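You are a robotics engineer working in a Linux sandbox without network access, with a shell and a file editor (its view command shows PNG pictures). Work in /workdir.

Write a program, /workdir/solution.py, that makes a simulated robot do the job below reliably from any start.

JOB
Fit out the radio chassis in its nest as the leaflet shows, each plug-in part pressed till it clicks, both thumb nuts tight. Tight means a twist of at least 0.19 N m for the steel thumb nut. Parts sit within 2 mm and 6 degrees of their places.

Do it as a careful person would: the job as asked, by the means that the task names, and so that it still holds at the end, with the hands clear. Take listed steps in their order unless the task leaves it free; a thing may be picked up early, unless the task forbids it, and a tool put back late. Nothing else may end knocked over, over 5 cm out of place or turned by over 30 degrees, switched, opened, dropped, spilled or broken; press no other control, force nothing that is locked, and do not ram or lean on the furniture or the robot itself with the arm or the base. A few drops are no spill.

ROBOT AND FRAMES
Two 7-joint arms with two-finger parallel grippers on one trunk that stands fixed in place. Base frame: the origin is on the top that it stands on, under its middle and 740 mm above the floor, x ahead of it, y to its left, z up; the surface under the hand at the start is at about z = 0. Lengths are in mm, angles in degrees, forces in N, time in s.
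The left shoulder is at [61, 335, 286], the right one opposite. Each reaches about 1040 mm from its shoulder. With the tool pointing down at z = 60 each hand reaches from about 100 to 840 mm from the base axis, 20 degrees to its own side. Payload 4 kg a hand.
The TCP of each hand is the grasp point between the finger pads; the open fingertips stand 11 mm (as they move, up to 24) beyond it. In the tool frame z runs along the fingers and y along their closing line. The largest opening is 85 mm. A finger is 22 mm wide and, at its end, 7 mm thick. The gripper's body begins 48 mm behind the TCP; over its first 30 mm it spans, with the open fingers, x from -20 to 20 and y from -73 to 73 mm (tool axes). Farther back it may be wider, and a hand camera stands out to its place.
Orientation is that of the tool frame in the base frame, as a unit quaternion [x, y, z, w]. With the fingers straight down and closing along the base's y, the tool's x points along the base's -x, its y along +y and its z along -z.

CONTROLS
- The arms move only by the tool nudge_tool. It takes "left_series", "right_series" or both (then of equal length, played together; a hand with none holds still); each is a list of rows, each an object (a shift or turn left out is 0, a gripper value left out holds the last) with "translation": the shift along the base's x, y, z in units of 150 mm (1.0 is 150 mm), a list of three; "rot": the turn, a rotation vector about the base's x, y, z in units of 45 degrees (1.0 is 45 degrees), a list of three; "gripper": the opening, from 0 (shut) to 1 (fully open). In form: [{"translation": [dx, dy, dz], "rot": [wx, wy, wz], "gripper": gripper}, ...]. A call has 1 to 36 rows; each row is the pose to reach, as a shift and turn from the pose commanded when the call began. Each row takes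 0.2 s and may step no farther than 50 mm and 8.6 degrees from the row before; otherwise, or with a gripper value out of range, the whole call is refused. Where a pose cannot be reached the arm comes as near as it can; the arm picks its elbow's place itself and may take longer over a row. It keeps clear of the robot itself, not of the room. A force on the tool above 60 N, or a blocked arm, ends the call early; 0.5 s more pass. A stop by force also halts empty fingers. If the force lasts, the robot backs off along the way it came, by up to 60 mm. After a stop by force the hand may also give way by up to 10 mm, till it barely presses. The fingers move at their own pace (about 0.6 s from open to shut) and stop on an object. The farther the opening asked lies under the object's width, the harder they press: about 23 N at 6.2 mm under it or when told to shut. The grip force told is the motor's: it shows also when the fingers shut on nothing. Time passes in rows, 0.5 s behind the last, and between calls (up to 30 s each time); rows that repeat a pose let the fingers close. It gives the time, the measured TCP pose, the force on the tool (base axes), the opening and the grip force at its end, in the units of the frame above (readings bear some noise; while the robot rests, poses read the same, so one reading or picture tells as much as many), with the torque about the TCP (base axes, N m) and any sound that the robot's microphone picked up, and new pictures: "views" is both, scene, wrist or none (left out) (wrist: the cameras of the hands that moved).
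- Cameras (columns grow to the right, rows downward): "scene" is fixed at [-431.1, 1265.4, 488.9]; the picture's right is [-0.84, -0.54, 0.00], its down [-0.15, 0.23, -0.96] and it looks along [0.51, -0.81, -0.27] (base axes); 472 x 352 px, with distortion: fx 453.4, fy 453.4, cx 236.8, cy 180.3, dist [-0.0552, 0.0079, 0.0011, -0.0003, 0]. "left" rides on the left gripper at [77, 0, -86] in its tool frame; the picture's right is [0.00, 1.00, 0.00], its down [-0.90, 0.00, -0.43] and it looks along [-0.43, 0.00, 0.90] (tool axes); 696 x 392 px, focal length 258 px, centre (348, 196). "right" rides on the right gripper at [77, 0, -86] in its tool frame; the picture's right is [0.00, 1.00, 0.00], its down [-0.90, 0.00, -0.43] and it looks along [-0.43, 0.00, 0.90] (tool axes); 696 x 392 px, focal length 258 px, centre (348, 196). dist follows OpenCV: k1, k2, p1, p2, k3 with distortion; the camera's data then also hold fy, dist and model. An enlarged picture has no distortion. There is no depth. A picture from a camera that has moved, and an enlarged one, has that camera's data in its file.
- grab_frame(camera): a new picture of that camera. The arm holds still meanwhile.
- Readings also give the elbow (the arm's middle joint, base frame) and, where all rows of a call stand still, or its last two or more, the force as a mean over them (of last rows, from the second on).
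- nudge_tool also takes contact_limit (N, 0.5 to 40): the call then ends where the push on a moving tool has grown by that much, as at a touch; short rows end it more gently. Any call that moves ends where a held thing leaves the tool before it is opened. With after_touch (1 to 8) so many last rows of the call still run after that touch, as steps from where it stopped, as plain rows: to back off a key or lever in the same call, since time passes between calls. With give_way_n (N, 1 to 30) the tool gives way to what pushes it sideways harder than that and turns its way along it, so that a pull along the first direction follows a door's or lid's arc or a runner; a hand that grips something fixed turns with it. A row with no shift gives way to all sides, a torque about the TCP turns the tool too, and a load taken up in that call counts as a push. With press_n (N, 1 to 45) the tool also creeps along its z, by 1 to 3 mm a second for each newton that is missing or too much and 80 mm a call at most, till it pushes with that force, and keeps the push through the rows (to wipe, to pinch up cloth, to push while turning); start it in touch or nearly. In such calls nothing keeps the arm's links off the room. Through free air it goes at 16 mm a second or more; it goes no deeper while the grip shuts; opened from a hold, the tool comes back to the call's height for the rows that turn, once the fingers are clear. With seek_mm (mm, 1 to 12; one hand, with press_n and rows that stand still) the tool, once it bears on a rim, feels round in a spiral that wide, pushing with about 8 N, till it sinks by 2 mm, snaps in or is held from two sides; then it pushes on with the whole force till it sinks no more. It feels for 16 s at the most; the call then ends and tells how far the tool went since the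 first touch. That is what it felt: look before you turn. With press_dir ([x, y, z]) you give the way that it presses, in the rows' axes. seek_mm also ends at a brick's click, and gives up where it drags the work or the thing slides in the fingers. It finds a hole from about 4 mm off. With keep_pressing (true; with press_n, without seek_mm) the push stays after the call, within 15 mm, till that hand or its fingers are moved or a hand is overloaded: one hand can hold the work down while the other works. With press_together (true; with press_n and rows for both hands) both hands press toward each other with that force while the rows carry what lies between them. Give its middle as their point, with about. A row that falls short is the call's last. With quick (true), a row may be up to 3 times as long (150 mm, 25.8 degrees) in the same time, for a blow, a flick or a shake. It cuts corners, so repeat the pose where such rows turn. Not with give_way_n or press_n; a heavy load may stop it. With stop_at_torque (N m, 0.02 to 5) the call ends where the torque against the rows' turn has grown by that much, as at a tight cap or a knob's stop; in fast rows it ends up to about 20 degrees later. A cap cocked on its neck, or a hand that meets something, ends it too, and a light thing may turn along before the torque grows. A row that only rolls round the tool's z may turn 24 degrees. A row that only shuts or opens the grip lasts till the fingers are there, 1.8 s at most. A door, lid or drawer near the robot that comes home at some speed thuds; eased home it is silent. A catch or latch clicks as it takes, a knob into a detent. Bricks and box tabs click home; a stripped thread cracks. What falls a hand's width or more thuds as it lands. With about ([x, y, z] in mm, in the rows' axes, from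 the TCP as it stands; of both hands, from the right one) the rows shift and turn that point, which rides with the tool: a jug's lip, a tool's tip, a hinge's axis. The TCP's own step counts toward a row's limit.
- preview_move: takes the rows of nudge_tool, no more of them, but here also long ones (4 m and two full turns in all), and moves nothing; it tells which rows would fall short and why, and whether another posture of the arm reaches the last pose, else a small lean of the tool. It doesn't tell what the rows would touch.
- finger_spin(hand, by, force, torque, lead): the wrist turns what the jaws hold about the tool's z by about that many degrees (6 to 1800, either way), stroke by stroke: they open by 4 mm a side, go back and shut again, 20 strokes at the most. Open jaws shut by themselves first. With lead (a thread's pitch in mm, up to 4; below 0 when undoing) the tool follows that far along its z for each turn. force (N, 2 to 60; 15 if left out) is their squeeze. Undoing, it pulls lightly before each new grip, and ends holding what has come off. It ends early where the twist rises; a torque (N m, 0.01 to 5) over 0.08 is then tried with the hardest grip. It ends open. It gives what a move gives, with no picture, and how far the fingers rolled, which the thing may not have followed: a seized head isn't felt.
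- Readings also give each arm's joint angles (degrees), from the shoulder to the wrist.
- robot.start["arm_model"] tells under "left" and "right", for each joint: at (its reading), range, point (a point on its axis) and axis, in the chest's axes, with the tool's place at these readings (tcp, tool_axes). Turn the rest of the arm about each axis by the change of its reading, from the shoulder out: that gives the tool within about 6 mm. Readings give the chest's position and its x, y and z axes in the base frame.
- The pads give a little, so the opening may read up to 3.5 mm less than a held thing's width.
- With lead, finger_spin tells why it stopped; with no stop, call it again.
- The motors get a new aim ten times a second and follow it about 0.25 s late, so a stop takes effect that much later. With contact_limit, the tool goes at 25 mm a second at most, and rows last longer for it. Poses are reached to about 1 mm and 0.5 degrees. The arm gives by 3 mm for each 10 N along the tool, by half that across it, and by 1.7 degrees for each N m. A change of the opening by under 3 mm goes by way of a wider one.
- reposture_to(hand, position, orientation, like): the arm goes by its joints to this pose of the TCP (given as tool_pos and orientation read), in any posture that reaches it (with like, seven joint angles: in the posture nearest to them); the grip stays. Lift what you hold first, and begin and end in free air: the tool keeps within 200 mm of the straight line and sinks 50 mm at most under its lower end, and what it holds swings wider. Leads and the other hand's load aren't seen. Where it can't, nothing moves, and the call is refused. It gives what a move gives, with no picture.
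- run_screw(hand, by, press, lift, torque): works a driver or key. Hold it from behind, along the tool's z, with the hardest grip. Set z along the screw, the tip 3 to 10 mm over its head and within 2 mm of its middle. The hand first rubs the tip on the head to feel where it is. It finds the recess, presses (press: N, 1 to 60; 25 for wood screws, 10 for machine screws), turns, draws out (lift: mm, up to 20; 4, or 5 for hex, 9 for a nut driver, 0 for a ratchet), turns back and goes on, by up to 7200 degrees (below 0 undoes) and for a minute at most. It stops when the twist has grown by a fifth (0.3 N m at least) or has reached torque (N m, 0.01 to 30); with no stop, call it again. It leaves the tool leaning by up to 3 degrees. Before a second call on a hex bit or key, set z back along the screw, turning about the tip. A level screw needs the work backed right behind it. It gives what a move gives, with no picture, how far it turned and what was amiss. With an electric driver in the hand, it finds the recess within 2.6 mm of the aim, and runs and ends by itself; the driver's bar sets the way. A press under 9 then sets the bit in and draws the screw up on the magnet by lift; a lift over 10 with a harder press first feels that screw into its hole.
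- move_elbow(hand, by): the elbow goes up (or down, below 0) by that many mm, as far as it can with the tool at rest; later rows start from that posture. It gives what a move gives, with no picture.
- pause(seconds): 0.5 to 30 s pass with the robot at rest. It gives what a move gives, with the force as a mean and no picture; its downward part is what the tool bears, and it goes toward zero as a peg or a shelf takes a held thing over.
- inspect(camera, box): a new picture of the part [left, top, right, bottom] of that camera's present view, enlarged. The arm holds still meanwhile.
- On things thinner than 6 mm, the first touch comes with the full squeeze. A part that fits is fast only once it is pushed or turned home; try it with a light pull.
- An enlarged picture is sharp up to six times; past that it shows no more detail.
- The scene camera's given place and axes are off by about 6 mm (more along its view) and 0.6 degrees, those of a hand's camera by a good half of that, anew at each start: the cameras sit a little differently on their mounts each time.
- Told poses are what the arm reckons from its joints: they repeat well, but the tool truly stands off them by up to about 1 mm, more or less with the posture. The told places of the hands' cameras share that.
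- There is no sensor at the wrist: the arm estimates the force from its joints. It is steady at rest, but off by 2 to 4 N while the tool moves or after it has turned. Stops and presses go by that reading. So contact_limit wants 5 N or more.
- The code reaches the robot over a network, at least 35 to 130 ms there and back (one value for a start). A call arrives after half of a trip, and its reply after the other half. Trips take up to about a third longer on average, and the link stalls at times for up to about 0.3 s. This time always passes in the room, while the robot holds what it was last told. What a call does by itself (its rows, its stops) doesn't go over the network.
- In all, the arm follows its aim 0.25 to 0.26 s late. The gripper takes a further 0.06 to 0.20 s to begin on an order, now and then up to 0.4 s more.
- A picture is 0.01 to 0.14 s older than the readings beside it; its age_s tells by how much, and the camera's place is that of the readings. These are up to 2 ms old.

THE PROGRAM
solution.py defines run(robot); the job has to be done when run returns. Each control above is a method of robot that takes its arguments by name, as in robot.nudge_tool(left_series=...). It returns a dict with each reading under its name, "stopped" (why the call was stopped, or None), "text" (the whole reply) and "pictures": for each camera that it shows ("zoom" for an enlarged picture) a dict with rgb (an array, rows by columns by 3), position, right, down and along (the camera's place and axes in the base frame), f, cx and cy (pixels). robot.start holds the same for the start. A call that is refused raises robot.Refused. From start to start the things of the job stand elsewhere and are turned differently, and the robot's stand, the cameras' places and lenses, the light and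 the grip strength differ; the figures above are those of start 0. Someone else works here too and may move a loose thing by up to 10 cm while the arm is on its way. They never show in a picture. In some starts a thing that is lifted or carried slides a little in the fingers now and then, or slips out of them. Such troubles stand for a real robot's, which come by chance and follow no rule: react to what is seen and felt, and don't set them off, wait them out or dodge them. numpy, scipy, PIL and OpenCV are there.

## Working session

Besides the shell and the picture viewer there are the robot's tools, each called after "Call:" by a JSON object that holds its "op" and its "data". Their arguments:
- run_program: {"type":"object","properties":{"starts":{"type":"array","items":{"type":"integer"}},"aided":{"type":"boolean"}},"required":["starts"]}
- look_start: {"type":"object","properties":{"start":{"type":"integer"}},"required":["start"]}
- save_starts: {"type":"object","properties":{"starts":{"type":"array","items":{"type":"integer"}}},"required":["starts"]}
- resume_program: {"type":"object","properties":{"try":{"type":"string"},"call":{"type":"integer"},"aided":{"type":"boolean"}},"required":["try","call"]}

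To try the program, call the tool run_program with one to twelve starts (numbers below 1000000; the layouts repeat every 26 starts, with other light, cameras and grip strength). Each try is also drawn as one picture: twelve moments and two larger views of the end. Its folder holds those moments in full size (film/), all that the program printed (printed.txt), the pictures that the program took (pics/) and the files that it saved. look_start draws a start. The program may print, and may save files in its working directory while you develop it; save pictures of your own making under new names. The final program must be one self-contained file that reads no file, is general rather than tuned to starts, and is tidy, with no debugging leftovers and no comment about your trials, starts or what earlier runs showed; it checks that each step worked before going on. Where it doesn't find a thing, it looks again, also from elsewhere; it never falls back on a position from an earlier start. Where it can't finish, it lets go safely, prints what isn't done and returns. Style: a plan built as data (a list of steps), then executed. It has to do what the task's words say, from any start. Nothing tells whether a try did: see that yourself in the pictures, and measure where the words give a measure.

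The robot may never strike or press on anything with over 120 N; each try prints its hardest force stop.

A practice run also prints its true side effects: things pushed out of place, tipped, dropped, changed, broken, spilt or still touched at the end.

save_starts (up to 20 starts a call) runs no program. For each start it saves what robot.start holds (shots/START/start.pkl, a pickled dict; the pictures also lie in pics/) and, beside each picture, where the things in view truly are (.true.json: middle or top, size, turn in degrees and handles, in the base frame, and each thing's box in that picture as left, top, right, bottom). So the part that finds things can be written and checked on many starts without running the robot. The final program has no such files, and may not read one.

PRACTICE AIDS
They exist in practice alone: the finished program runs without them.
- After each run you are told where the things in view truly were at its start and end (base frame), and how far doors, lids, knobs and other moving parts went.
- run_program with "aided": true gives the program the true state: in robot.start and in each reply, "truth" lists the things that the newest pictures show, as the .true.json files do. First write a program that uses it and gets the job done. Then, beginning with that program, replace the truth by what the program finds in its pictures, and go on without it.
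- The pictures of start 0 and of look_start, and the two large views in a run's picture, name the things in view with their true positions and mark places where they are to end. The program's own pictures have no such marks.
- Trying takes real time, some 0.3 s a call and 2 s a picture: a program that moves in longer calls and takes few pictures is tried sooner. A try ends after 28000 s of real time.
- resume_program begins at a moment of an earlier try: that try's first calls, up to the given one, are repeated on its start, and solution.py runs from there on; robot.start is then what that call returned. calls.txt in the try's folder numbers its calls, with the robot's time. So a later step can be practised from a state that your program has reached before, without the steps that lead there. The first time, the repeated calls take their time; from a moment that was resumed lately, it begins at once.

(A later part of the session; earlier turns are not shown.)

View /workdir/runs/025_start118/film.png

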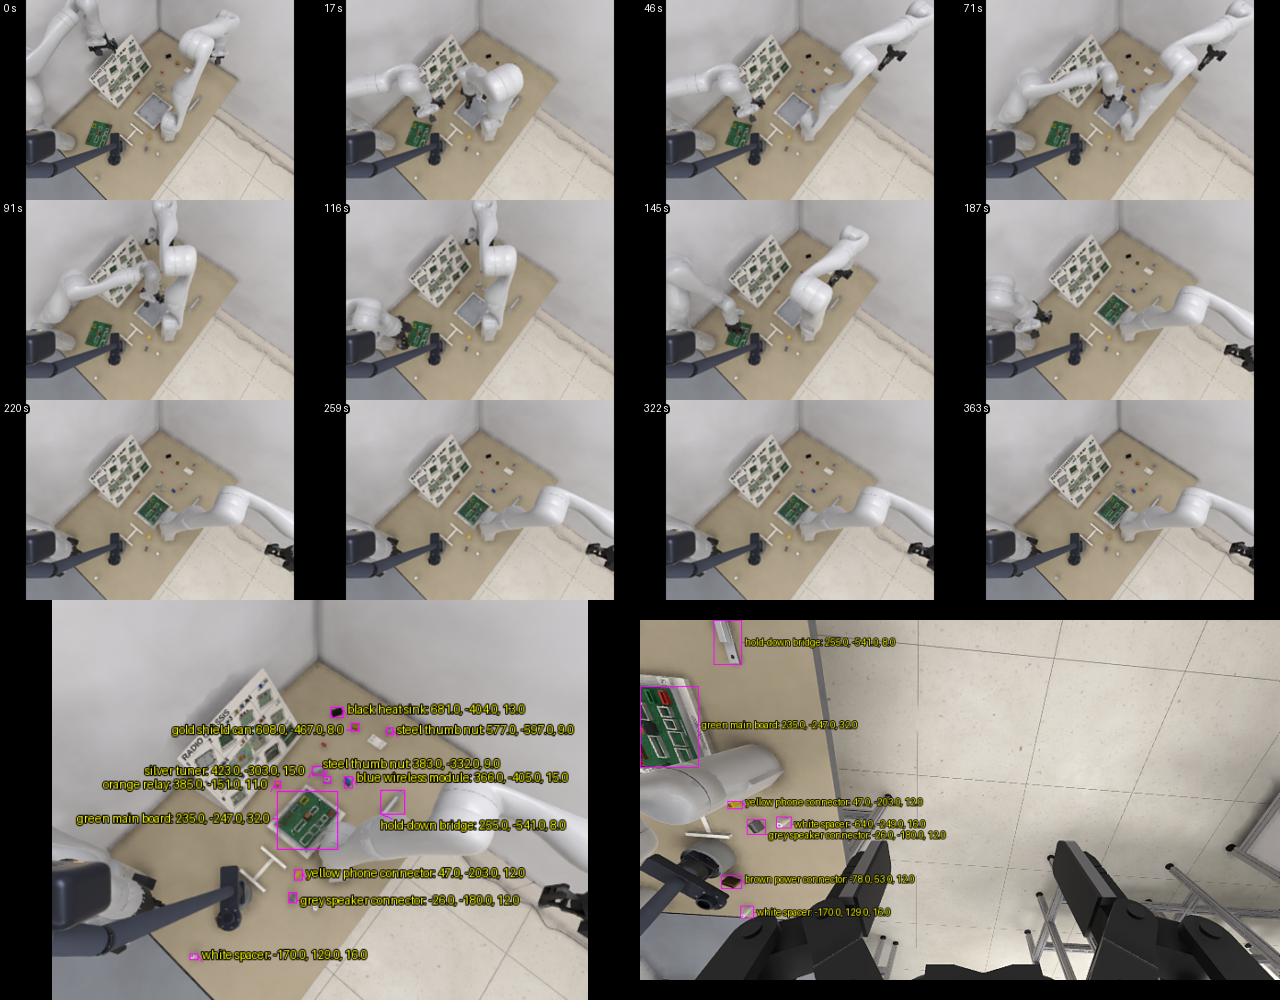

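```bash
cd /workdir && wc -l src/*.py && cat src/a_head.py src/b_shape.py src/c_fit.py
```

```text
  100 src/a_head.py
  214 src/b_shape.py
   64 src/c_fit.py
  147 src/d_parts.py
  159 src/e_body.py
  252 src/f_ways.py
  232 src/g_sight.py
  172 src/h_arm.py
  319 src/i_cell.py
  319 src/j_job.py
 1978 total
"""Fit out the radio chassis: board, plug-in parts, spacers, bridge and thumb nuts.

Lengths are in mm, angles in degrees, forces in N. A pose is a 4 x 4 matrix in the base frame.
"""
import contextlib
import copy
import heapq
import itertools
import re
from dataclasses import dataclass, replace

import cv2
import numpy as np
from scipy.spatial.distance import cdist
from scipy.spatial.transform import Rotation


class Trouble(Exception):
    """An action did not give what it should have; it may be tried again."""


class Failure(Exception):
    """The job cannot go on."""


# ---------------------------------------------------------------- poses

def unit(v):
    return np.asarray(v, float) / np.linalg.norm(v)


def wrap(angle):
    return (angle + 180.0) % 360.0 - 180.0


def pose_of(shift=(0, 0, 0), turn=(0, 0, 0)):
    """The pose with that shift and rotation vector."""
    pose = np.eye(4)
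    pose[:3, :3] = cv2.Rodrigues(np.radians(np.asarray(turn, float)))[0]
    pose[:3, 3] = shift
    return pose


def at(x=0.0, y=0.0, z=0.0, yaw=0.0):
    return pose_of((x, y, z), (0, 0, yaw))


def turn_of(pose):
    return Rotation.from_matrix(pose[:3, :3]).as_rotvec(degrees=True)


def yaw_of(pose):
    return np.degrees(np.arctan2(pose[1, 0], pose[0, 0]))


def tilt_of(pose):
    """The angle between a pose's z and the vertical, up or down."""
    return np.degrees(np.arccos(min(1.0, abs(pose[2, 2]))))


def is_upright(pose):
    return pose[2, 2] > 0.9


def inverse(pose):
    return np.linalg.inv(pose)


def apply(pose, points):
    return np.asarray(points, float) @ pose[:3, :3].T + pose[:3, 3]


def shifted(pose, by):
    """The pose moved along the base's axes."""
    return pose_of(by) @ pose


def swung(pose, point, yaw):
    """The pose turned about the vertical through a point."""
    return at(*point, yaw) @ shifted(pose, -point)


def gap(a, b):
    """The distance and the angle between two poses."""
    return np.linalg.norm(a[:3, 3] - b[:3, 3]), np.linalg.norm(turn_of(inverse(a) @ b))


def between(a, b, share):
    pose = pose_of(turn=share * turn_of(b @ inverse(a))) @ a
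    pose[:3, 3] = a[:3, 3] + share * (b[:3, 3] - a[:3, 3])
    return pose


def corners(low, high):
    return np.array(list(itertools.product(*zip(low, high))), float)


X, Y, Z = np.eye(3)
DOWN = pose_of(turn=(0, 180, 0))


# ---------------------------------------------------------------- shapes and their fit to pictures

class Shape:
    """A rigid thing as points on its edges, and boxes that hide what lies behind them.

    Each point has a tangent, the normals of the two faces that meet there, a sign (1: the first
    face is the lighter in red, -1: the darker, 0: either) and a flag for smooth sides, which show
    only as an outline.
    """

    def __init__(self, step):
        self.step = step
        self.rows = np.zeros((0, 14))
        self.boxes = np.zeros((0, 2, 3))

    def line(self, a, b, face, other, sign=0, smooth=False):
        a, b = np.asarray(a, float), np.asarray(b, float)
        count = max(1, round(np.linalg.norm(b - a) / self.step))
        points = a + np.outer((np.arange(count) + 0.5) / count, b - a)
        rest = np.tile(np.r_[unit(b - a), face, other, sign, smooth], (count, 1))
        self.rows = np.vstack([self.rows, np.hstack([points, rest])])
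        return self

    def rect(self, x, y, length, width, z, sign=0, face=Z, outward=1):
        for out, half, along, reach in ((X, length / 2, Y, width / 2), (Y, width / 2, X, length / 2)):
            for side in (1, -1):
                middle = np.array([x, y, z]) + side * half * out
                self.line(middle - reach * along, middle + reach * along, face, outward * side * out, sign)
        return self

    def circle(self, x, y, diameter, z, sign=0, face=Z, outward=1):
        count = max(12, round(np.pi * diameter / self.step))
        for angle in np.arange(count) * 2 * np.pi / count:
            out = np.array([np.cos(angle), np.sin(angle), 0])
            point, along = np.array([x, y, z]) + out * diameter / 2, np.cross(Z, out) * 0.01
            self.line(point - along, point + along, face, outward * out, sign)
        return self

    def block(self, x, y, length, width, low, high):
        box = [[x - length / 2, y - width / 2, low], [x + length / 2, y + width / 2, high]]
        self.boxes = np.concatenate([self.boxes, [box]])
        return self

    def box(self, x, y, length, width, low, high):
        self.rect(x, y, length, width, high).rect(x, y, length, width, low, face=-Z)
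        for i, j in itertools.product((1, -1), repeat=2):
            px, py = x + i * length / 2, y + j * width / 2
            self.line((px, py, low), (px, py, high), i * X, j * Y)
        return self.block(x, y, length, width, low, high)

    def cylinder(self, x, y, diameter, low, high, top=True):
        self.circle(x, y, diameter, low, face=-Z)
        if top:
            self.circle(x, y, diameter, high)
        for angle in np.arange(36) * 10.0:
            px, py, _ = apply(at(x, y, 0, angle), X * diameter / 2)
            self.line((px, py, low), (px, py, high), at(yaw=angle - 5)[:3, 0], at(yaw=angle + 5)[:3, 0], smooth=True)
        self.block(x, y, 0.7 * diameter, 0.7 * diameter, low, high)
        return self.block(x, y, 0.92 * diameter, 0.38 * diameter, low, high).block(x, y, 0.38 * diameter, 0.92 * diameter, low, high)

    def bore(self, diameter, z, face):
        return self.circle(0, 0, diameter, z, face=face, outward=-1)

    def above(self, z):
        """The part of this shape over a level."""
        part = copy.copy(self)
        part.rows = self.rows[self.rows[:, 2] > z]
        return part

    def seen_from(self, eye):
        """The rows that show from a point given in the shape's own frame."""
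        sight = eye - self.rows[:, :3]
        facing = np.stack([(sight * self.rows[:, k:k + 3]).sum(1) > 0 for k in (6, 9)])
        shown = np.where(self.rows[:, 13] > 0, facing[0] != facing[1], facing.any(0))
        rows, sight = self.rows[shown], sight[shown]
        if not len(self.boxes):
            return rows
        inner = self.boxes + [[0.15], [-0.15]]
        cuts = (inner[None] - rows[:, None, None, :3]) / (sight + 1e-9)[:, None, None]
        enter, leave = cuts.min(2).max(2), cuts.max(2).min(2)
        return rows[~((leave > np.maximum(enter, 0)) & (enter < 1)).any(1)]


def tint_of(rgb):
    """A colour as red against green, blue against green and brightness, all in logarithms."""
    logs = np.log(rgb + 8.0)
    return np.stack([logs[..., 0] - logs[..., 1], logs[..., 2] - logs[..., 1], logs.mean(-1)], -1)


def is_bare(tints):
    return (np.hypot(1.5 * tints[..., 0], tints[..., 1]) < 0.085) & (tints[..., 2] > -0.8) & (tints[..., 2] < 0.5)


class View:
    """A picture with its camera; `hidden` marks the pixels that are of no use."""

    def __init__(self, picture, mount=None):
        self.rgb = np.asarray(picture["rgb"], np.float32)
        if picture.get("dist") is not None:
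            lens = [[picture["f"], 0, picture["cx"] - 0.5], [0, picture["fy"], picture["cy"] - 0.5], [0, 0, 1]]
            self.rgb = cv2.undistort(self.rgb, np.array(lens), np.array(picture["dist"], float))
        self.told = np.eye(4)
        self.told[:3] = np.array([picture[k] for k in ("right", "down", "along", "position")]).T
        self.told[:3, :3] = Rotation.from_matrix(self.told[:3, :3]).as_matrix()
        self.pose = self.told if mount is None else self.told @ mount
        self.f = picture["f"]
        self.middle = np.array([picture["cx"], picture["cy"]]) - 0.5
        self.hidden = np.zeros(self.rgb.shape[:2], np.uint8)
        self.soft = cv2.GaussianBlur(self.rgb, (0, 0), 0.8)
        self.fields = {}
        self.tints = self.bare = None

    def compare(self, bench):
        """Sets each pixel's tint against the bench's, and marks those that show bare bench."""
        self.tints = tint_of(self.soft) - np.float32(bench)
        alike = is_bare(self.tints) & (self.hidden == 0)
        if alike.mean() > 0.1:
            self.tints -= np.median(self.tints[alike][::7], 0)
        self.bare = is_bare(self.tints)
        return self

    def silhouette(self):
        """This view with bare bench light and all else dark."""
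        plain = copy.copy(self)
        plain.soft = cv2.GaussianBlur(np.repeat(self.bare[..., None] * np.float32(100), 3, 2), (0, 0), 1.0)
        return plain

    def pixels(self):
        return np.stack(np.indices(self.hidden.shape)[::-1], -1)

    def read(self, layer, pixels):
        """The values of a layer of the picture at some pixels."""
        return layer[np.rint(pixels[..., 1]).astype(int).clip(0, len(layer) - 1),
                     np.rint(pixels[..., 0]).astype(int).clip(0, layer.shape[1] - 1)]

    @property
    def eye(self):
        return self.pose[:3, 3]

    def project(self, points, camera=None):
        local = apply(inverse(self.pose if camera is None else camera), points)
        return self.middle + self.f * local[..., :2] / np.maximum(local[..., 2:], 1.0)

    def on_plane(self, pixels, z):
        """Where the rays of some pixels meet the level z."""
        flat = (np.asarray(pixels, float) - self.middle) / self.f
        rays = np.concatenate([flat, np.ones(flat.shape[:-1] + (1,))], -1) @ self.pose[:3, :3].T
        return self.eye + rays * (z - self.eye[2]) / np.minimum(rays[..., 2:], -1e-3)

    def scale(self, point):
        """Pixels per mm at a point."""
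        return self.f / max(20.0, (point - self.eye) @ self.pose[:3, 2])

    def shows(self, pixels, margin=0):
        inside = ((pixels >= margin) & (pixels < np.array(self.hidden.shape[::-1]) - margin)).all(-1)
        return inside & (self.read(self.hidden, pixels) == 0)

    def cover(self, points, margin, layer=None):
        """A layer in which the outline of some points is filled, with a margin (mm) round it."""
        layer = np.zeros_like(self.hidden) if layer is None else layer
        depths = (points - self.eye) @ self.pose[:3, 2]
        ahead, behind = depths > 10, depths <= 10
        shares = (depths[ahead, None] - 10) / (depths[ahead, None] - depths[behind])
        cuts = points[ahead, None] + shares[..., None] * (points[behind] - points[ahead, None])
        if ahead.any():
            hull = cv2.convexHull(np.rint(self.project(np.vstack([points[ahead], *cuts]))).astype(np.int32))
            cv2.fillConvexPoly(layer, hull, 1)
            cv2.polylines(layer, [hull], True, 1, 1 + min(80, int(2 * margin * self.f / depths[ahead].max())))
        return layer

    def hide(self, points, margin=2.0):
        self.cover(points, margin, self.hidden)

    def colours(self, pixels):
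        pixels = np.asarray(pixels, np.float32)
        flat = pixels.reshape(len(pixels), -1, 2)
        return cv2.remap(self.soft, flat, None, cv2.INTER_LINEAR,
                         borderMode=cv2.BORDER_REPLICATE).reshape(pixels.shape[:-1] + (3,))

    def outline(self, shape, pose):
        """The rows of a shape that face the camera, their pixels and their outward normals there."""
        rows = shape.seen_from(apply(inverse(pose), self.eye))
        pixels = self.project(apply(pose, rows[:, :3]))
        along = self.project(apply(pose, rows[:, :3] + 0.1 * rows[:, 3:6])) - pixels
        out = self.project(apply(pose, rows[:, :3] + 0.1 * rows[:, 9:12])) - pixels
        normals = along[:, ::-1] * [1, -1] / (np.linalg.norm(along, axis=1, keepdims=True) + 1e-9)
        return rows, pixels, normals * np.where((normals * out).sum(1) < 0, -1, 1)[:, None]

    def match(self, shape, pose, reach):
        """For a shape's edge points: the best step in colour within reach (mm) across each."""
        rows, pixels, normals = self.outline(shape, pose)
        keep = self.shows(pixels, 3)
        rows, pixels, normals = rows[keep], pixels[keep], normals[keep]
        if not len(rows):
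            return np.zeros((0, 3)), normals, np.zeros(0), np.zeros(0)
        spread = max(1.2, reach * self.scale(apply(pose, rows[:, :3].mean(0))) / 2)
        offsets = np.arange(-int(2 * spread) - 3, int(2 * spread) + 4)
        across = pixels[:, None] + offsets[None, :, None] * normals[:, None]
        aside = normals[:, None, ::-1] * [1.5, -1.5]
        profile = (self.colours(across) + self.colours(across + aside) + self.colours(across - aside)) / 3
        steps = profile[:, :-2] - profile[:, 2:]
        sign = rows[:, 12:13]
        strength = np.where(sign == 0, np.linalg.norm(steps @ CONTRAST, axis=2), np.maximum(0, sign * steps[..., 0]))
        before, here, after = strength[:, :-2], strength[:, 1:-1], strength[:, 2:]
        peaks = np.where((here >= before) & (here > after) & (here > 4.0), here, 0)
        best = (np.sqrt(peaks) * np.exp(-0.5 * (offsets[2:-2] / spread) ** 2)).argmax(1)
        pick = np.arange(len(rows)), best
        fine = 0.5 * (before[pick] - after[pick]) / np.minimum(before[pick] - 2 * here[pick] + after[pick], -1e-6)
        found = (pixels * normals).sum(1) + offsets[2:-2][best] + fine.clip(-1, 1)
        return rows[:, :3], normals, found, np.minimum(1.0, peaks[pick] / 12.0)


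CONTRAST = np.array([[0.33, 0.34, 0.33], [0.9, -0.9, 0.0], [0.45, 0.45, -0.9]]).T


def fit(views, shape, place, slack, reaches):
    """Fits numbers x, each within about its slack of 0, so that place(x, view) puts the shape on its edges.

    Gives x and the share of the shape's visible edge points that then lie on an edge.
    """
    slack = np.asarray(slack, float)
    x = np.zeros(len(slack))
    for reach in reaches:
        poses = [place(x * slack, view) for view in views]
        matches = [view.match(shape, pose, reach) for view, pose in zip(views, poses)]
        spreads = [max(0.5, reach * view.scale(pose[:3, 3]) / 4) for view, pose in zip(views, poses)]
        weight = np.concatenate([match[3] for match in matches])

        def misses(guess):
            return np.concatenate([
                ((view.project(apply(place(guess * slack, view), points)) * normals).sum(1) - found) / spread
                for view, (points, normals, found, _), spread in zip(views, matches, spreads)])

        miss = misses(x)
        slopes = np.stack([(misses(x + 1e-3 * step) - miss) / 1e-3 for step in np.eye(len(x))], 1)
        start = x
        for _ in range(5):
            now = miss + slopes @ (x - start)
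            trust = 0.2 * weight / (1 + now ** 2)
            x = x - np.linalg.solve(slopes.T @ (slopes * trust[:, None]) + np.eye(len(x)), slopes.T @ (trust * now) + x)
    return x * slack, (weight / (1 + (misses(x) / 2) ** 4)).sum() / max(20, len(weight))


def refine(views, shape, pose, slack, reaches):
    """The pose of a shape near a guess; slack holds three shifts and three turns in its own axes."""
    x, quality = fit(views, shape, lambda x, _: pose @ pose_of(x[:3], x[3:]), slack, reaches)
    return pose @ pose_of(x[:3], x[3:]), quality


def edge_field(view, shrink):
    """How clearly an edge runs through each pixel of a shrunken view, for eight directions."""
    if shrink not in view.fields:
        small = cv2.resize(view.soft, None, fx=1 / shrink, fy=1 / shrink, interpolation=cv2.INTER_AREA) @ np.float32(CONTRAST)
        across, down = (cv2.Sobel(small, cv2.CV_32F, k, 1 - k) / 4 for k in (1, 0))
        slopes = np.stack([np.linalg.norm(across * np.cos(a) + down * np.sin(a), axis=2) for a in np.arange(8) * np.pi / 8])
        clear = np.clip((slopes - np.roll(slopes, 4, axis=0) * 1.5 - 2) / 16, 0, 1).astype(np.float32)
        view.fields[shrink] = np.stack([cv2.GaussianBlur(layer, (0, 0), 0.7) for layer in clear])
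    return view.fields[shrink]


def search(view, shape, guesses, radius, step):
    """Slides each guess over a level grid; gives (score, pose) for its best place, the best first."""
    line = np.arange(-round(radius / step), round(radius / step) + 1) * step
    shifts = np.array([(x, y, 0) for x in line for y in line], float)
    shrink = max(1, round(0.7 * step * view.scale(guesses[0][:3, 3])))
    edges = edge_field(view, shrink)
    results = []
    for pose in guesses:
        rows, _, normals = view.outline(shape, pose)
        thin = max(1, len(rows) // 120)
        rows, normals = rows[::thin], normals[::thin]
        pixels = view.project(apply(pose, rows[:, :3]) + shifts[:, None])
        direction = np.rint(np.arctan2(normals[:, 1], normals[:, 0]) * 8 / np.pi).astype(int) % 8
        u, v = (((pixels[..., k] + 0.5) / shrink).astype(int).clip(0, edges.shape[2 - k] - 1) for k in (0, 1))
        scores = np.where(view.shows(pixels), edges[direction, v, u], 0.15).mean(1)
        results.append((scores.max(), shifted(pose, shifts[scores.argmax()])))
    return sorted(results, key=lambda result: -result[0])
```

```bash
cd /workdir && cat src/d_parts.py src/e_body.py
```

```text
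# ---------------------------------------------------------------- the things of the job and the plan

@dataclass(eq=False)
class Kind:
    """A kind of thing, in its own frame: the origin under its middle, x along it, z up."""
    name: str
    size: tuple                 # length, width, height
    tint: tuple                 # the colour of its top against the bench's, see tint_of
    tips: float = 10.0          # the height of the fingertips that hold it
    rim: float = 7.0            # the height up to which the fingers must leave it free when it is fitted
    symmetry: int = 180         # a turn that leaves it the same; 30 stands for a round thing
    shape: Shape = None
    fallen_shape: Shape = None  # where more of it shows when it is not upright
    blocks: tuple = None        # the room that it takes, as (x, y, length, width, low, high); the last is held
    marks: tuple = ()           # blocks in which its surface is not plain; they tell its top from its foot
    ups: tuple = (Z, Y, X, -Z)  # the directions in it that may point up when it rests

    def __post_init__(self):
        length, width, height = self.size
        self.round = self.symmetry == 30
        self.shape = self.shape or Shape(0.7).box(0, 0, length, width, 0, height)
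        self.blocks = self.blocks or ((0, 0, length, width, 0, height),)
        ring = [at(yaw=yaw)[:2, 0] for yaw in range(0, 360, 15)] if self.round else corners((-1, -1), (1, 1))
        self.hull = np.array([(x + i * length / 2, y + j * width / 2, z)
                              for x, y, length, width, *levels in self.blocks for i, j in ring for z in levels])

    def outer(self, margin=0.0):
        """The corners of the box round it."""
        length, width, height = self.size
        return corners((-length / 2 - margin, -width / 2 - margin, 0), (length / 2 + margin, width / 2 + margin, height))

    def middle(self, pose):
        return apply(pose, self.size[2] / 2 * Z)

    def shape_at(self, pose):
        return self.shape if is_upright(pose) else self.fallen_shape or self.shape

    def up_at(self, pose):
        return max(self.ups, key=lambda up: up @ pose[2, :3])

    def resting(self, up):
        """Its pose on the bench with that direction up and its middle over the origin."""
        axis = X if abs(up[2]) == 1 else unit(np.cross(up, Z))
        turned = pose_of(turn=np.degrees(np.arccos(up[2])) * axis)
        return shifted(turned, -np.r_[self.middle(turned)[:2], (self.hull @ up).min()])

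    def period(self, up):
        """The least turn about the vertical that leaves its outline the same, with that direction up."""
        return self.symmetry if abs(up[2]) == 1 else 180 if len(self.blocks) == 1 else 360


@dataclass(eq=False)
class Thing:
    kind: Kind
    pose: np.ndarray
    certainty: float = 1.0
    fitted: bool = False


@dataclass(eq=False)
class Step:
    title: str
    action: str                 # lay, plug or screw
    kind: Kind
    place: tuple                # where its origin belongs, in the chassis's frame


BOARD_LEVEL, SOCKET_LEVEL, BRIDGE_LEVEL, NUT_LEVEL, STUD_TOP, STUD_X = 20.0, 21.6, 52.6, 57.6, 68.0, 72.0
RED_PIN = np.array([-77.0, 60.0, 24.0])

BLADES = ((4.6, 0, 5.4, 6, 1, 7.2), (-4.6, 0, 5.4, 6, 1, 7.2))
BROWN = Kind("brown power connector", (34, 14, 24), (0.27, -0.22, -0.95), marks=((0, 0, 31, 11, 23, 25),))
GREY = Kind("grey speaker connector", (28, 14, 24), (-0.05, 0.15, -0.52), marks=((0, 0, 25, 11, 23, 25),))
YELLOW = Kind("yellow phone connector", (22, 14, 24), (0.13, -1.02, -0.42), marks=((0, 0, 19, 11, 23, 25),))
TUNER = Kind("silver tuner", (42, 13, 30), (-0.09, 0.19, 0.10), tips=16, marks=((0, 0, 28, 14, 18.8, 23),))
WIRELESS = Kind("blue wireless module", (28, 13, 30), (-0.41, 0.72, -0.42), tips=16, marks=((0, 0, 22.5, 14, 17.2, 24.3),))
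CAN = Kind("gold shield can", (26, 22, 16), (0.14, -0.53, -0.28), tips=8, rim=5,
           marks=tuple((x, y, 2.4, 2.4, 15, 17) for x in (-8, 0, 8) for y in (-6, 0, 6)))
SINK = Kind("black heat sink", (40, 20, 26), (-0.07, 0.19, -1.4), tips=12, marks=((0, 0, 36, 21, 9, 27),))
RELAY = Kind("orange relay", (15, 15, 22), (0.49, -0.45, -0.30), symmetry=90, ups=(Z, Y, -Z),
             marks=((0, 0, 12, 16, 12, 19), (0, 0, 16, 12, 12, 19)))
GREEN_FUSE = Kind("green blade fuse", (19, 5, 19), (-0.72, -0.27, -0.48), marks=BLADES)
RED_FUSE = Kind("red blade fuse", (19, 5, 19), (0.85, 0.05, -0.55), marks=BLADES)
SPACER = Kind("white spacer", (14, 14, 31), (-0.07, 0.14, 0.29), tips=21, symmetry=30, ups=(Z, Y),
              shape=Shape(0.6).cylinder(0, 0, 14, 0, 31).bore(6.6, 0, -Z).bore(6.6, 31, Z))
NUT = Kind("steel thumb nut", (25, 25, 17), (-0.07, 0.18, 0.09), tips=10.5, symmetry=30,
           shape=Shape(0.6).circle(0, 0, 23.4, 17).circle(0, 0, 6.5, 17, 1, outward=-1),
           fallen_shape=Shape(0.6).cylinder(0, 0, 13.5, 0, 8, top=False).cylinder(0, 0, 24, 8, 17).bore(6.5, 0, -Z).bore(6.5, 17, Z),
           blocks=((0, 0, 13.5, 13.5, 0, 8), (0, 0, 24.6, 24.6, 8, 17)), ups=(Z, unit((0, 8, 5.55)), Y, -Z))

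SOCKETS = [(BROWN, -46, 50), (GREY, 2, 50), (YELLOW, 46, 50), (TUNER, -34, 0), (WIRELESS, 37, 0), (CAN, -14, -47),
           (SINK, -56, -47), (RELAY, 16, -47), (RELAY, 40, -47), (GREEN_FUSE, 67, -30), (RED_FUSE, 67, -56)]


def bridge_shape():
    shape = Shape(1.5).rect(0, 0, 166, 18, 5).rect(0, 0, 98.6, 10.9, 16)
    shape.step = 0.5
    for x in (STUD_X, -STUD_X):
        shape.circle(x, 0, 7.5, 5, 1, outward=-1)
    return shape.block(0, 0, 99, 11, 5, 16).block(0, 0, 166, 18, 0, 5)


def board_shape():
    shape = Shape(2.0).rect(0, 0, 166, 136, 1.2, -1).circle(*RED_PIN[:2], 10, 1.6, 1)
    shape.circle(STUD_X, 0, 6.8, 1.6).circle(-STUD_X, 0, 6.8, 1.6).rect(5, 0, 18.4, 11.8, 23.65, 1)
    for kind, x, y in SOCKETS:
        socket = x, y, kind.size[0] + 5.8, kind.size[1] + 5.8
        shape.rect(*socket, 1.6 + kind.rim, 1).block(*socket, 1.6, 1.6 + kind.rim)
    return shape.block(5, 0, 17, 17, 2, 23)


CHASSIS_WALLS = [wall for s in (1, -1) for wall in ((0, 74 * s, 178, 2, 10, 24.9), (88 * s, 0, 2, 150, 10, 24.9))]
CLAMPS = [(96.65 * i, 59 * j, 13.7, 21.6, 10, 18.7) for i in (1, -1) for j in (1, -1)]
STUDS = [(STUD_X * s, 0, 6, 6, 14, STUD_TOP) for s in (1, -1)]


def chassis_shape():
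    shape = Shape(2.5).rect(0, 0, 178, 150, 25).rect(0, 0, 173.7, 145.8, 25, 1, outward=-1)
    shape.rect(0, 0, 172.6, 144.1, 14, 1).rect(0, 0, 209.6, 181.8, 10.9, 1)
    shape.step = 1.0
    for wall, clamp in zip(CHASSIS_WALLS, CLAMPS):
        shape.block(*wall).block(*clamp).rect(*clamp[:4], clamp[5])
        shape.circle(*np.sign(clamp[:2]) * [77, 60], 10, 20)
    for i in (1, -1):
        shape.circle(0, 45 * i, 10, 20).circle(STUD_X * i, 0, 4, STUD_TOP)
    return shape.circle(0, 0, 10, 20)


BRIDGE = Kind("hold-down bridge", (166, 18, 16), (-0.08, 0.18, 0.36), tips=7, rim=5, shape=bridge_shape(),
              blocks=((0, 0, 166, 18, 0, 5), (0, 0, 100, 12, 5, 16)), ups=(Z,))
BOARD = Kind("green main board", (166, 136, 24), (-0.43, -0.2, -0.73), tips=9.6, rim=3, symmetry=360,
             shape=board_shape(), blocks=((0, 0, 166, 136, 0, 2), (5, 0, 18, 20, 2, 23.6)), ups=(Z,))
CHASSIS = Kind("chassis", (210, 182, 25), (-0.08, 0.18, 0.2), shape=chassis_shape(),
               blocks=((0, 0, 210, 182, 0, 11), *CHASSIS_WALLS, *CLAMPS, *STUDS), ups=(Z,))

PLAN = [
    Step("board onto the studs, red ring over the red pin", "lay", BOARD, (0, 0, BOARD_LEVEL)),
    *[Step(f"{kind.name} into its socket", "plug", kind, (x, y, SOCKET_LEVEL)) for kind, x, y in SOCKETS],
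    Step("first spacer onto its stud", "lay", SPACER, (-STUD_X, 0, SOCKET_LEVEL)),
    Step("second spacer onto its stud", "lay", SPACER, (STUD_X, 0, SOCKET_LEVEL)),
    Step("bridge onto the spacers", "lay", BRIDGE, (0, 0, BRIDGE_LEVEL)),
    Step("first thumb nut tight", "screw", NUT, (-STUD_X, 0, NUT_LEVEL)),
    Step("second thumb nut tight", "screw", NUT, (STUD_X, 0, NUT_LEVEL)),
]
PARTS = [step.kind for step in PLAN]


# ---------------------------------------------------------------- the robot's body and the room

SHOULDER = {"left": np.array([60.0, 330.0, 285.0]), "right": np.array([60.0, -330.0, 285.0])}
JOINT_SIGN = {"left": np.array([-1, 1, 1, 1, 1, 1, 1]), "right": np.array([1, 1, -1, 1, -1, 1, -1])}
JOINT_LOW, JOINT_HIGH = np.array([[-170, -122, -170, 10, -170, -114, -168], [170, 122, 170, 143, 170, 114, 168]])
UPPER_ARM, FOREARM, HAND = 420.8, 314.3, 309.5
CAMERA = pose_of((77, 0, -86.1), (0, -25.5, 0)) @ at(yaw=90)
FOCAL_LENGTH, PICTURE = 257.7, np.array([696, 392])


def fingertip(opening):
    """How far the fingertips stand beyond the TCP."""
    return np.sqrt(57.0 ** 2 - (opening / 2 - 6) ** 2) - 33.0


def upright_tool(side, x, y, z, roll=0.0):
    """The tool straight down at a point; without roll, its camera is on the side away from the shoulder."""
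    return at(x, y, z, np.degrees(np.arctan2(y - SHOULDER[side][1], x - SHOULDER[side][0])) + 180 + roll) @ DOWN


def joints_for(side, pose, swivel=0.0):
    """The joint angles for a tool pose, with the elbow swung that far from its highest place; or None."""
    reach = pose[:3, 3] - HAND * pose[:3, 2] - SHOULDER[side]
    span = np.linalg.norm(reach)
    if not UPPER_ARM - FOREARM < span < UPPER_ARM + FOREARM:
        return None
    along = reach / span
    out = pose_of(turn=-swivel * along)[:3, :3] @ unit(Z - along * along[2])
    cosine = (UPPER_ARM ** 2 + span ** 2 - FOREARM ** 2) / (2 * span * UPPER_ARM)
    upper, hinge = cosine * along + np.sqrt(1 - cosine ** 2) * out, np.cross(out, along)
    frame = np.stack([np.cross(hinge, upper), hinge, upper], 1)
    bend = np.degrees(np.arccos(np.clip(upper @ (reach - UPPER_ARM * upper) / FOREARM, -1, 1)))
    wrist = (frame @ pose_of(turn=bend * Y)[:3, :3]).T @ pose[:3, :3] * [-1, -1, 1]
    joints = wrap(np.r_[swing_angles(frame, 2), bend, swing_angles(wrist, 0)]) * JOINT_SIGN[side]
    return joints if (joints >= JOINT_LOW).all() and (joints <= JOINT_HIGH).all() else None


def swing_angles(turn, small):
    """A rotation as turns about z, y and z, of which the one with that index is within a right angle."""
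    angles = np.degrees([np.arctan2(turn[1, 2], turn[0, 2]), np.arccos(np.clip(turn[2, 2], -1, 1)),
                         np.arctan2(turn[2, 1], -turn[2, 0])])
    return angles if abs(angles[small]) <= 90 else angles * [1, -1, 1] + [180, 0, 180]


def links(side, joints):
    """The elbows, wrists and tool poses for some rows of joint angles."""
    angles = np.atleast_2d(joints) * JOINT_SIGN[side] + [0, 0, 0, 0, 0, 0, 180]
    upper = Rotation.from_euler("ZYZ", angles[:, :3], degrees=True)
    fore = upper * Rotation.from_euler("YZ", angles[:, 3:5], degrees=True)
    tool = np.tile(np.eye(4), (len(angles), 1, 1))
    tool[:, :3, :3] = (fore * Rotation.from_euler("YZ", angles[:, 5:], degrees=True)).as_matrix()
    elbow = SHOULDER[side] + upper.apply(UPPER_ARM * Z)
    wrist = elbow + fore.apply(FOREARM * Z)
    tool[:, :3, 3] = wrist + HAND * tool[:, :3, 2]
    return elbow, wrist, tool


def hand_balls(opening):
    """The gripper and its camera as balls (x, y, z, radius) in the tool frame."""
    tip, half = fingertip(opening), opening / 2
    balls = [(0, 0, z, 46) for z in (-135, -190, -250)] + [(0, 0, -95, 40), (80, 0, -106, 21)]
    for s in (1, -1):
        balls += [(52, 22 * s, -165, 30), (0, 18 * s, -68, 22), (0, s * (half / 2 + 36), tip - 88, 20)]
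        balls += [(x, s * (half + 3.5), tip - up, 3.5) for x in (-7.5, 0, 7.5) for up in (3.5, 12, 21)]
        balls += [(x, s * (half + out), tip - up, r) for x in (-6, 6) for out, up, r in ((5, 30, 6), (9, 41, 8), (22, 52, 10))]
    return np.array(balls, float)


ARM_BALLS = 8


def body_balls(side, joints, hand):
    """A whole arm as balls in the base frame, for each row of joint angles; the hand's come last."""
    elbow, wrist, tool = links(side, joints)
    chain = [(SHOULDER[side] + share * (elbow - SHOULDER[side]), 52) for share in (0.35, 0.55, 0.75)] + [(elbow, 68)]
    chain += [(elbow + share * (wrist - elbow), 50) for share in (0.25, 0.5, 0.75, 1.0)]
    centres = np.concatenate([np.stack([centre for centre, _ in chain], 1),
                              hand[:, :3] @ tool[:, :3, :3].transpose(0, 2, 1) + tool[:, None, :3, 3]], 1)
    radii = np.r_[[radius for _, radius in chain], hand[:, 3]]
    return np.concatenate([centres, np.broadcast_to(radii[:, None], centres.shape[:2] + (1,))], 2)


@dataclass(eq=False)
class Solid:
    """A box, grown all round by a radius, that the arms keep a margin away from."""
    pose: np.ndarray
    half: tuple
    radius: float = 0.0
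    margin: float = 0.0

    def points(self):
        box = corners(-np.array(self.half), self.half)
        return apply(self.pose, (box[:, None] + self.radius * DIRECTIONS).reshape(-1, 3))


DIRECTIONS = np.array([unit(d) for d in itertools.product((-1, 0, 1), repeat=3) if any(d)])


def block_solid(pose, x, y, length, width, low, high, margin=0.0):
    return Solid(pose @ at(x, y, (low + high) / 2), (length / 2, width / 2, (high - low) / 2), margin=margin)


def ball_solids(balls, margin=0.0):
    return [Solid(at(*ball[:3]), (0, 0, 0), ball[3], margin) for ball in balls]


class Space:
    """Tells how far points are from some solids."""

    def __init__(self, solids):
        frames = inverse(np.array([solid.pose for solid in solids]))
        self.axes, self.origins = frames[:, :3, :3].reshape(-1, 3).T, frames[:, :3, 3].ravel()
        self.halves = np.ravel([solid.half for solid in solids])
        self.radii = np.array([solid.radius + solid.margin for solid in solids])

    def distance(self, points):
        beyond = np.abs(points @ self.axes + self.origins) - self.halves
        x, y, z = beyond[..., 0::3], beyond[..., 1::3], beyond[..., 2::3]
        outside = np.sqrt(np.maximum(x, 0) ** 2 + np.maximum(y, 0) ** 2 + np.maximum(z, 0) ** 2)
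        return (outside + np.minimum(np.maximum(np.maximum(x, y), z), 0) - self.radii).min(-1)

    def clearance(self, balls):
        return self.distance(balls[..., :3]) - balls[..., 3]

    def in_sight(self, eye, points):
        """Whether the lines from the eye to some points are free."""
        return self.distance(eye + np.linspace(0.05, 0.95, 13)[:, None, None] * (points - eye)).min(0) > 0


BENCH_SIZE = np.array([800.0, 1200.0])
LEAFLET_SHEET = np.array([(-210, -97, 1), (210, -97, 1), (210, 38, 265), (-210, 38, 265)], float)
TRUNK = [Solid(at(60, 330, 140), (0, 0, 140), 46, 14), Solid(at(60, -330, 140), (0, 0, 140), 46, 14),
         Solid(at(-20, 0, 0), (0, 0, 0), 58, 6), Solid(at(-35, 0, 92), (95, 27, 13), 0, 10),
         Solid(pose_of((-80, 0, 400), (0, -13.1, 0)), (0, 0, 308), 22, 14)]


class Room:
    """What is known of the bench and of all that stands on it."""

    def __init__(self, bench, leaflet):
        self.bench, self.leaflet = bench, leaflet
        self.things = []

    def uprights(self):
        """The robot's trunk and the leaflet's stand."""
        sheet = self.leaflet @ pose_of((0, -29.5, 133), (-27.1, 0, 0))
        return TRUNK + [Solid(sheet @ at(0, 25, 0), (210, 25, 149), margin=10),
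                        block_solid(self.leaflet, 0, 50, 420, 100, 0, 190, 10)]

    def solids(self, without=None):
        """All that an arm may hit, apart from the other arm; walls run behind the bench and at its right end."""
        depth, width = BENCH_SIZE
        around = [block_solid(self.bench, 0, 0, 4000, 4000, -100, 0),
                  block_solid(self.bench, depth / 2 + 500, 0, 1000, 4000, 0, 2000, 20),
                  block_solid(self.bench, 0, -width / 2 - 500, 4000, 1000, 0, 2000, 20)]
        return around + self.uprights() + [block_solid(thing.pose, *block) for thing in self.things
                                           if thing is not without for block in thing.kind.blocks]
```

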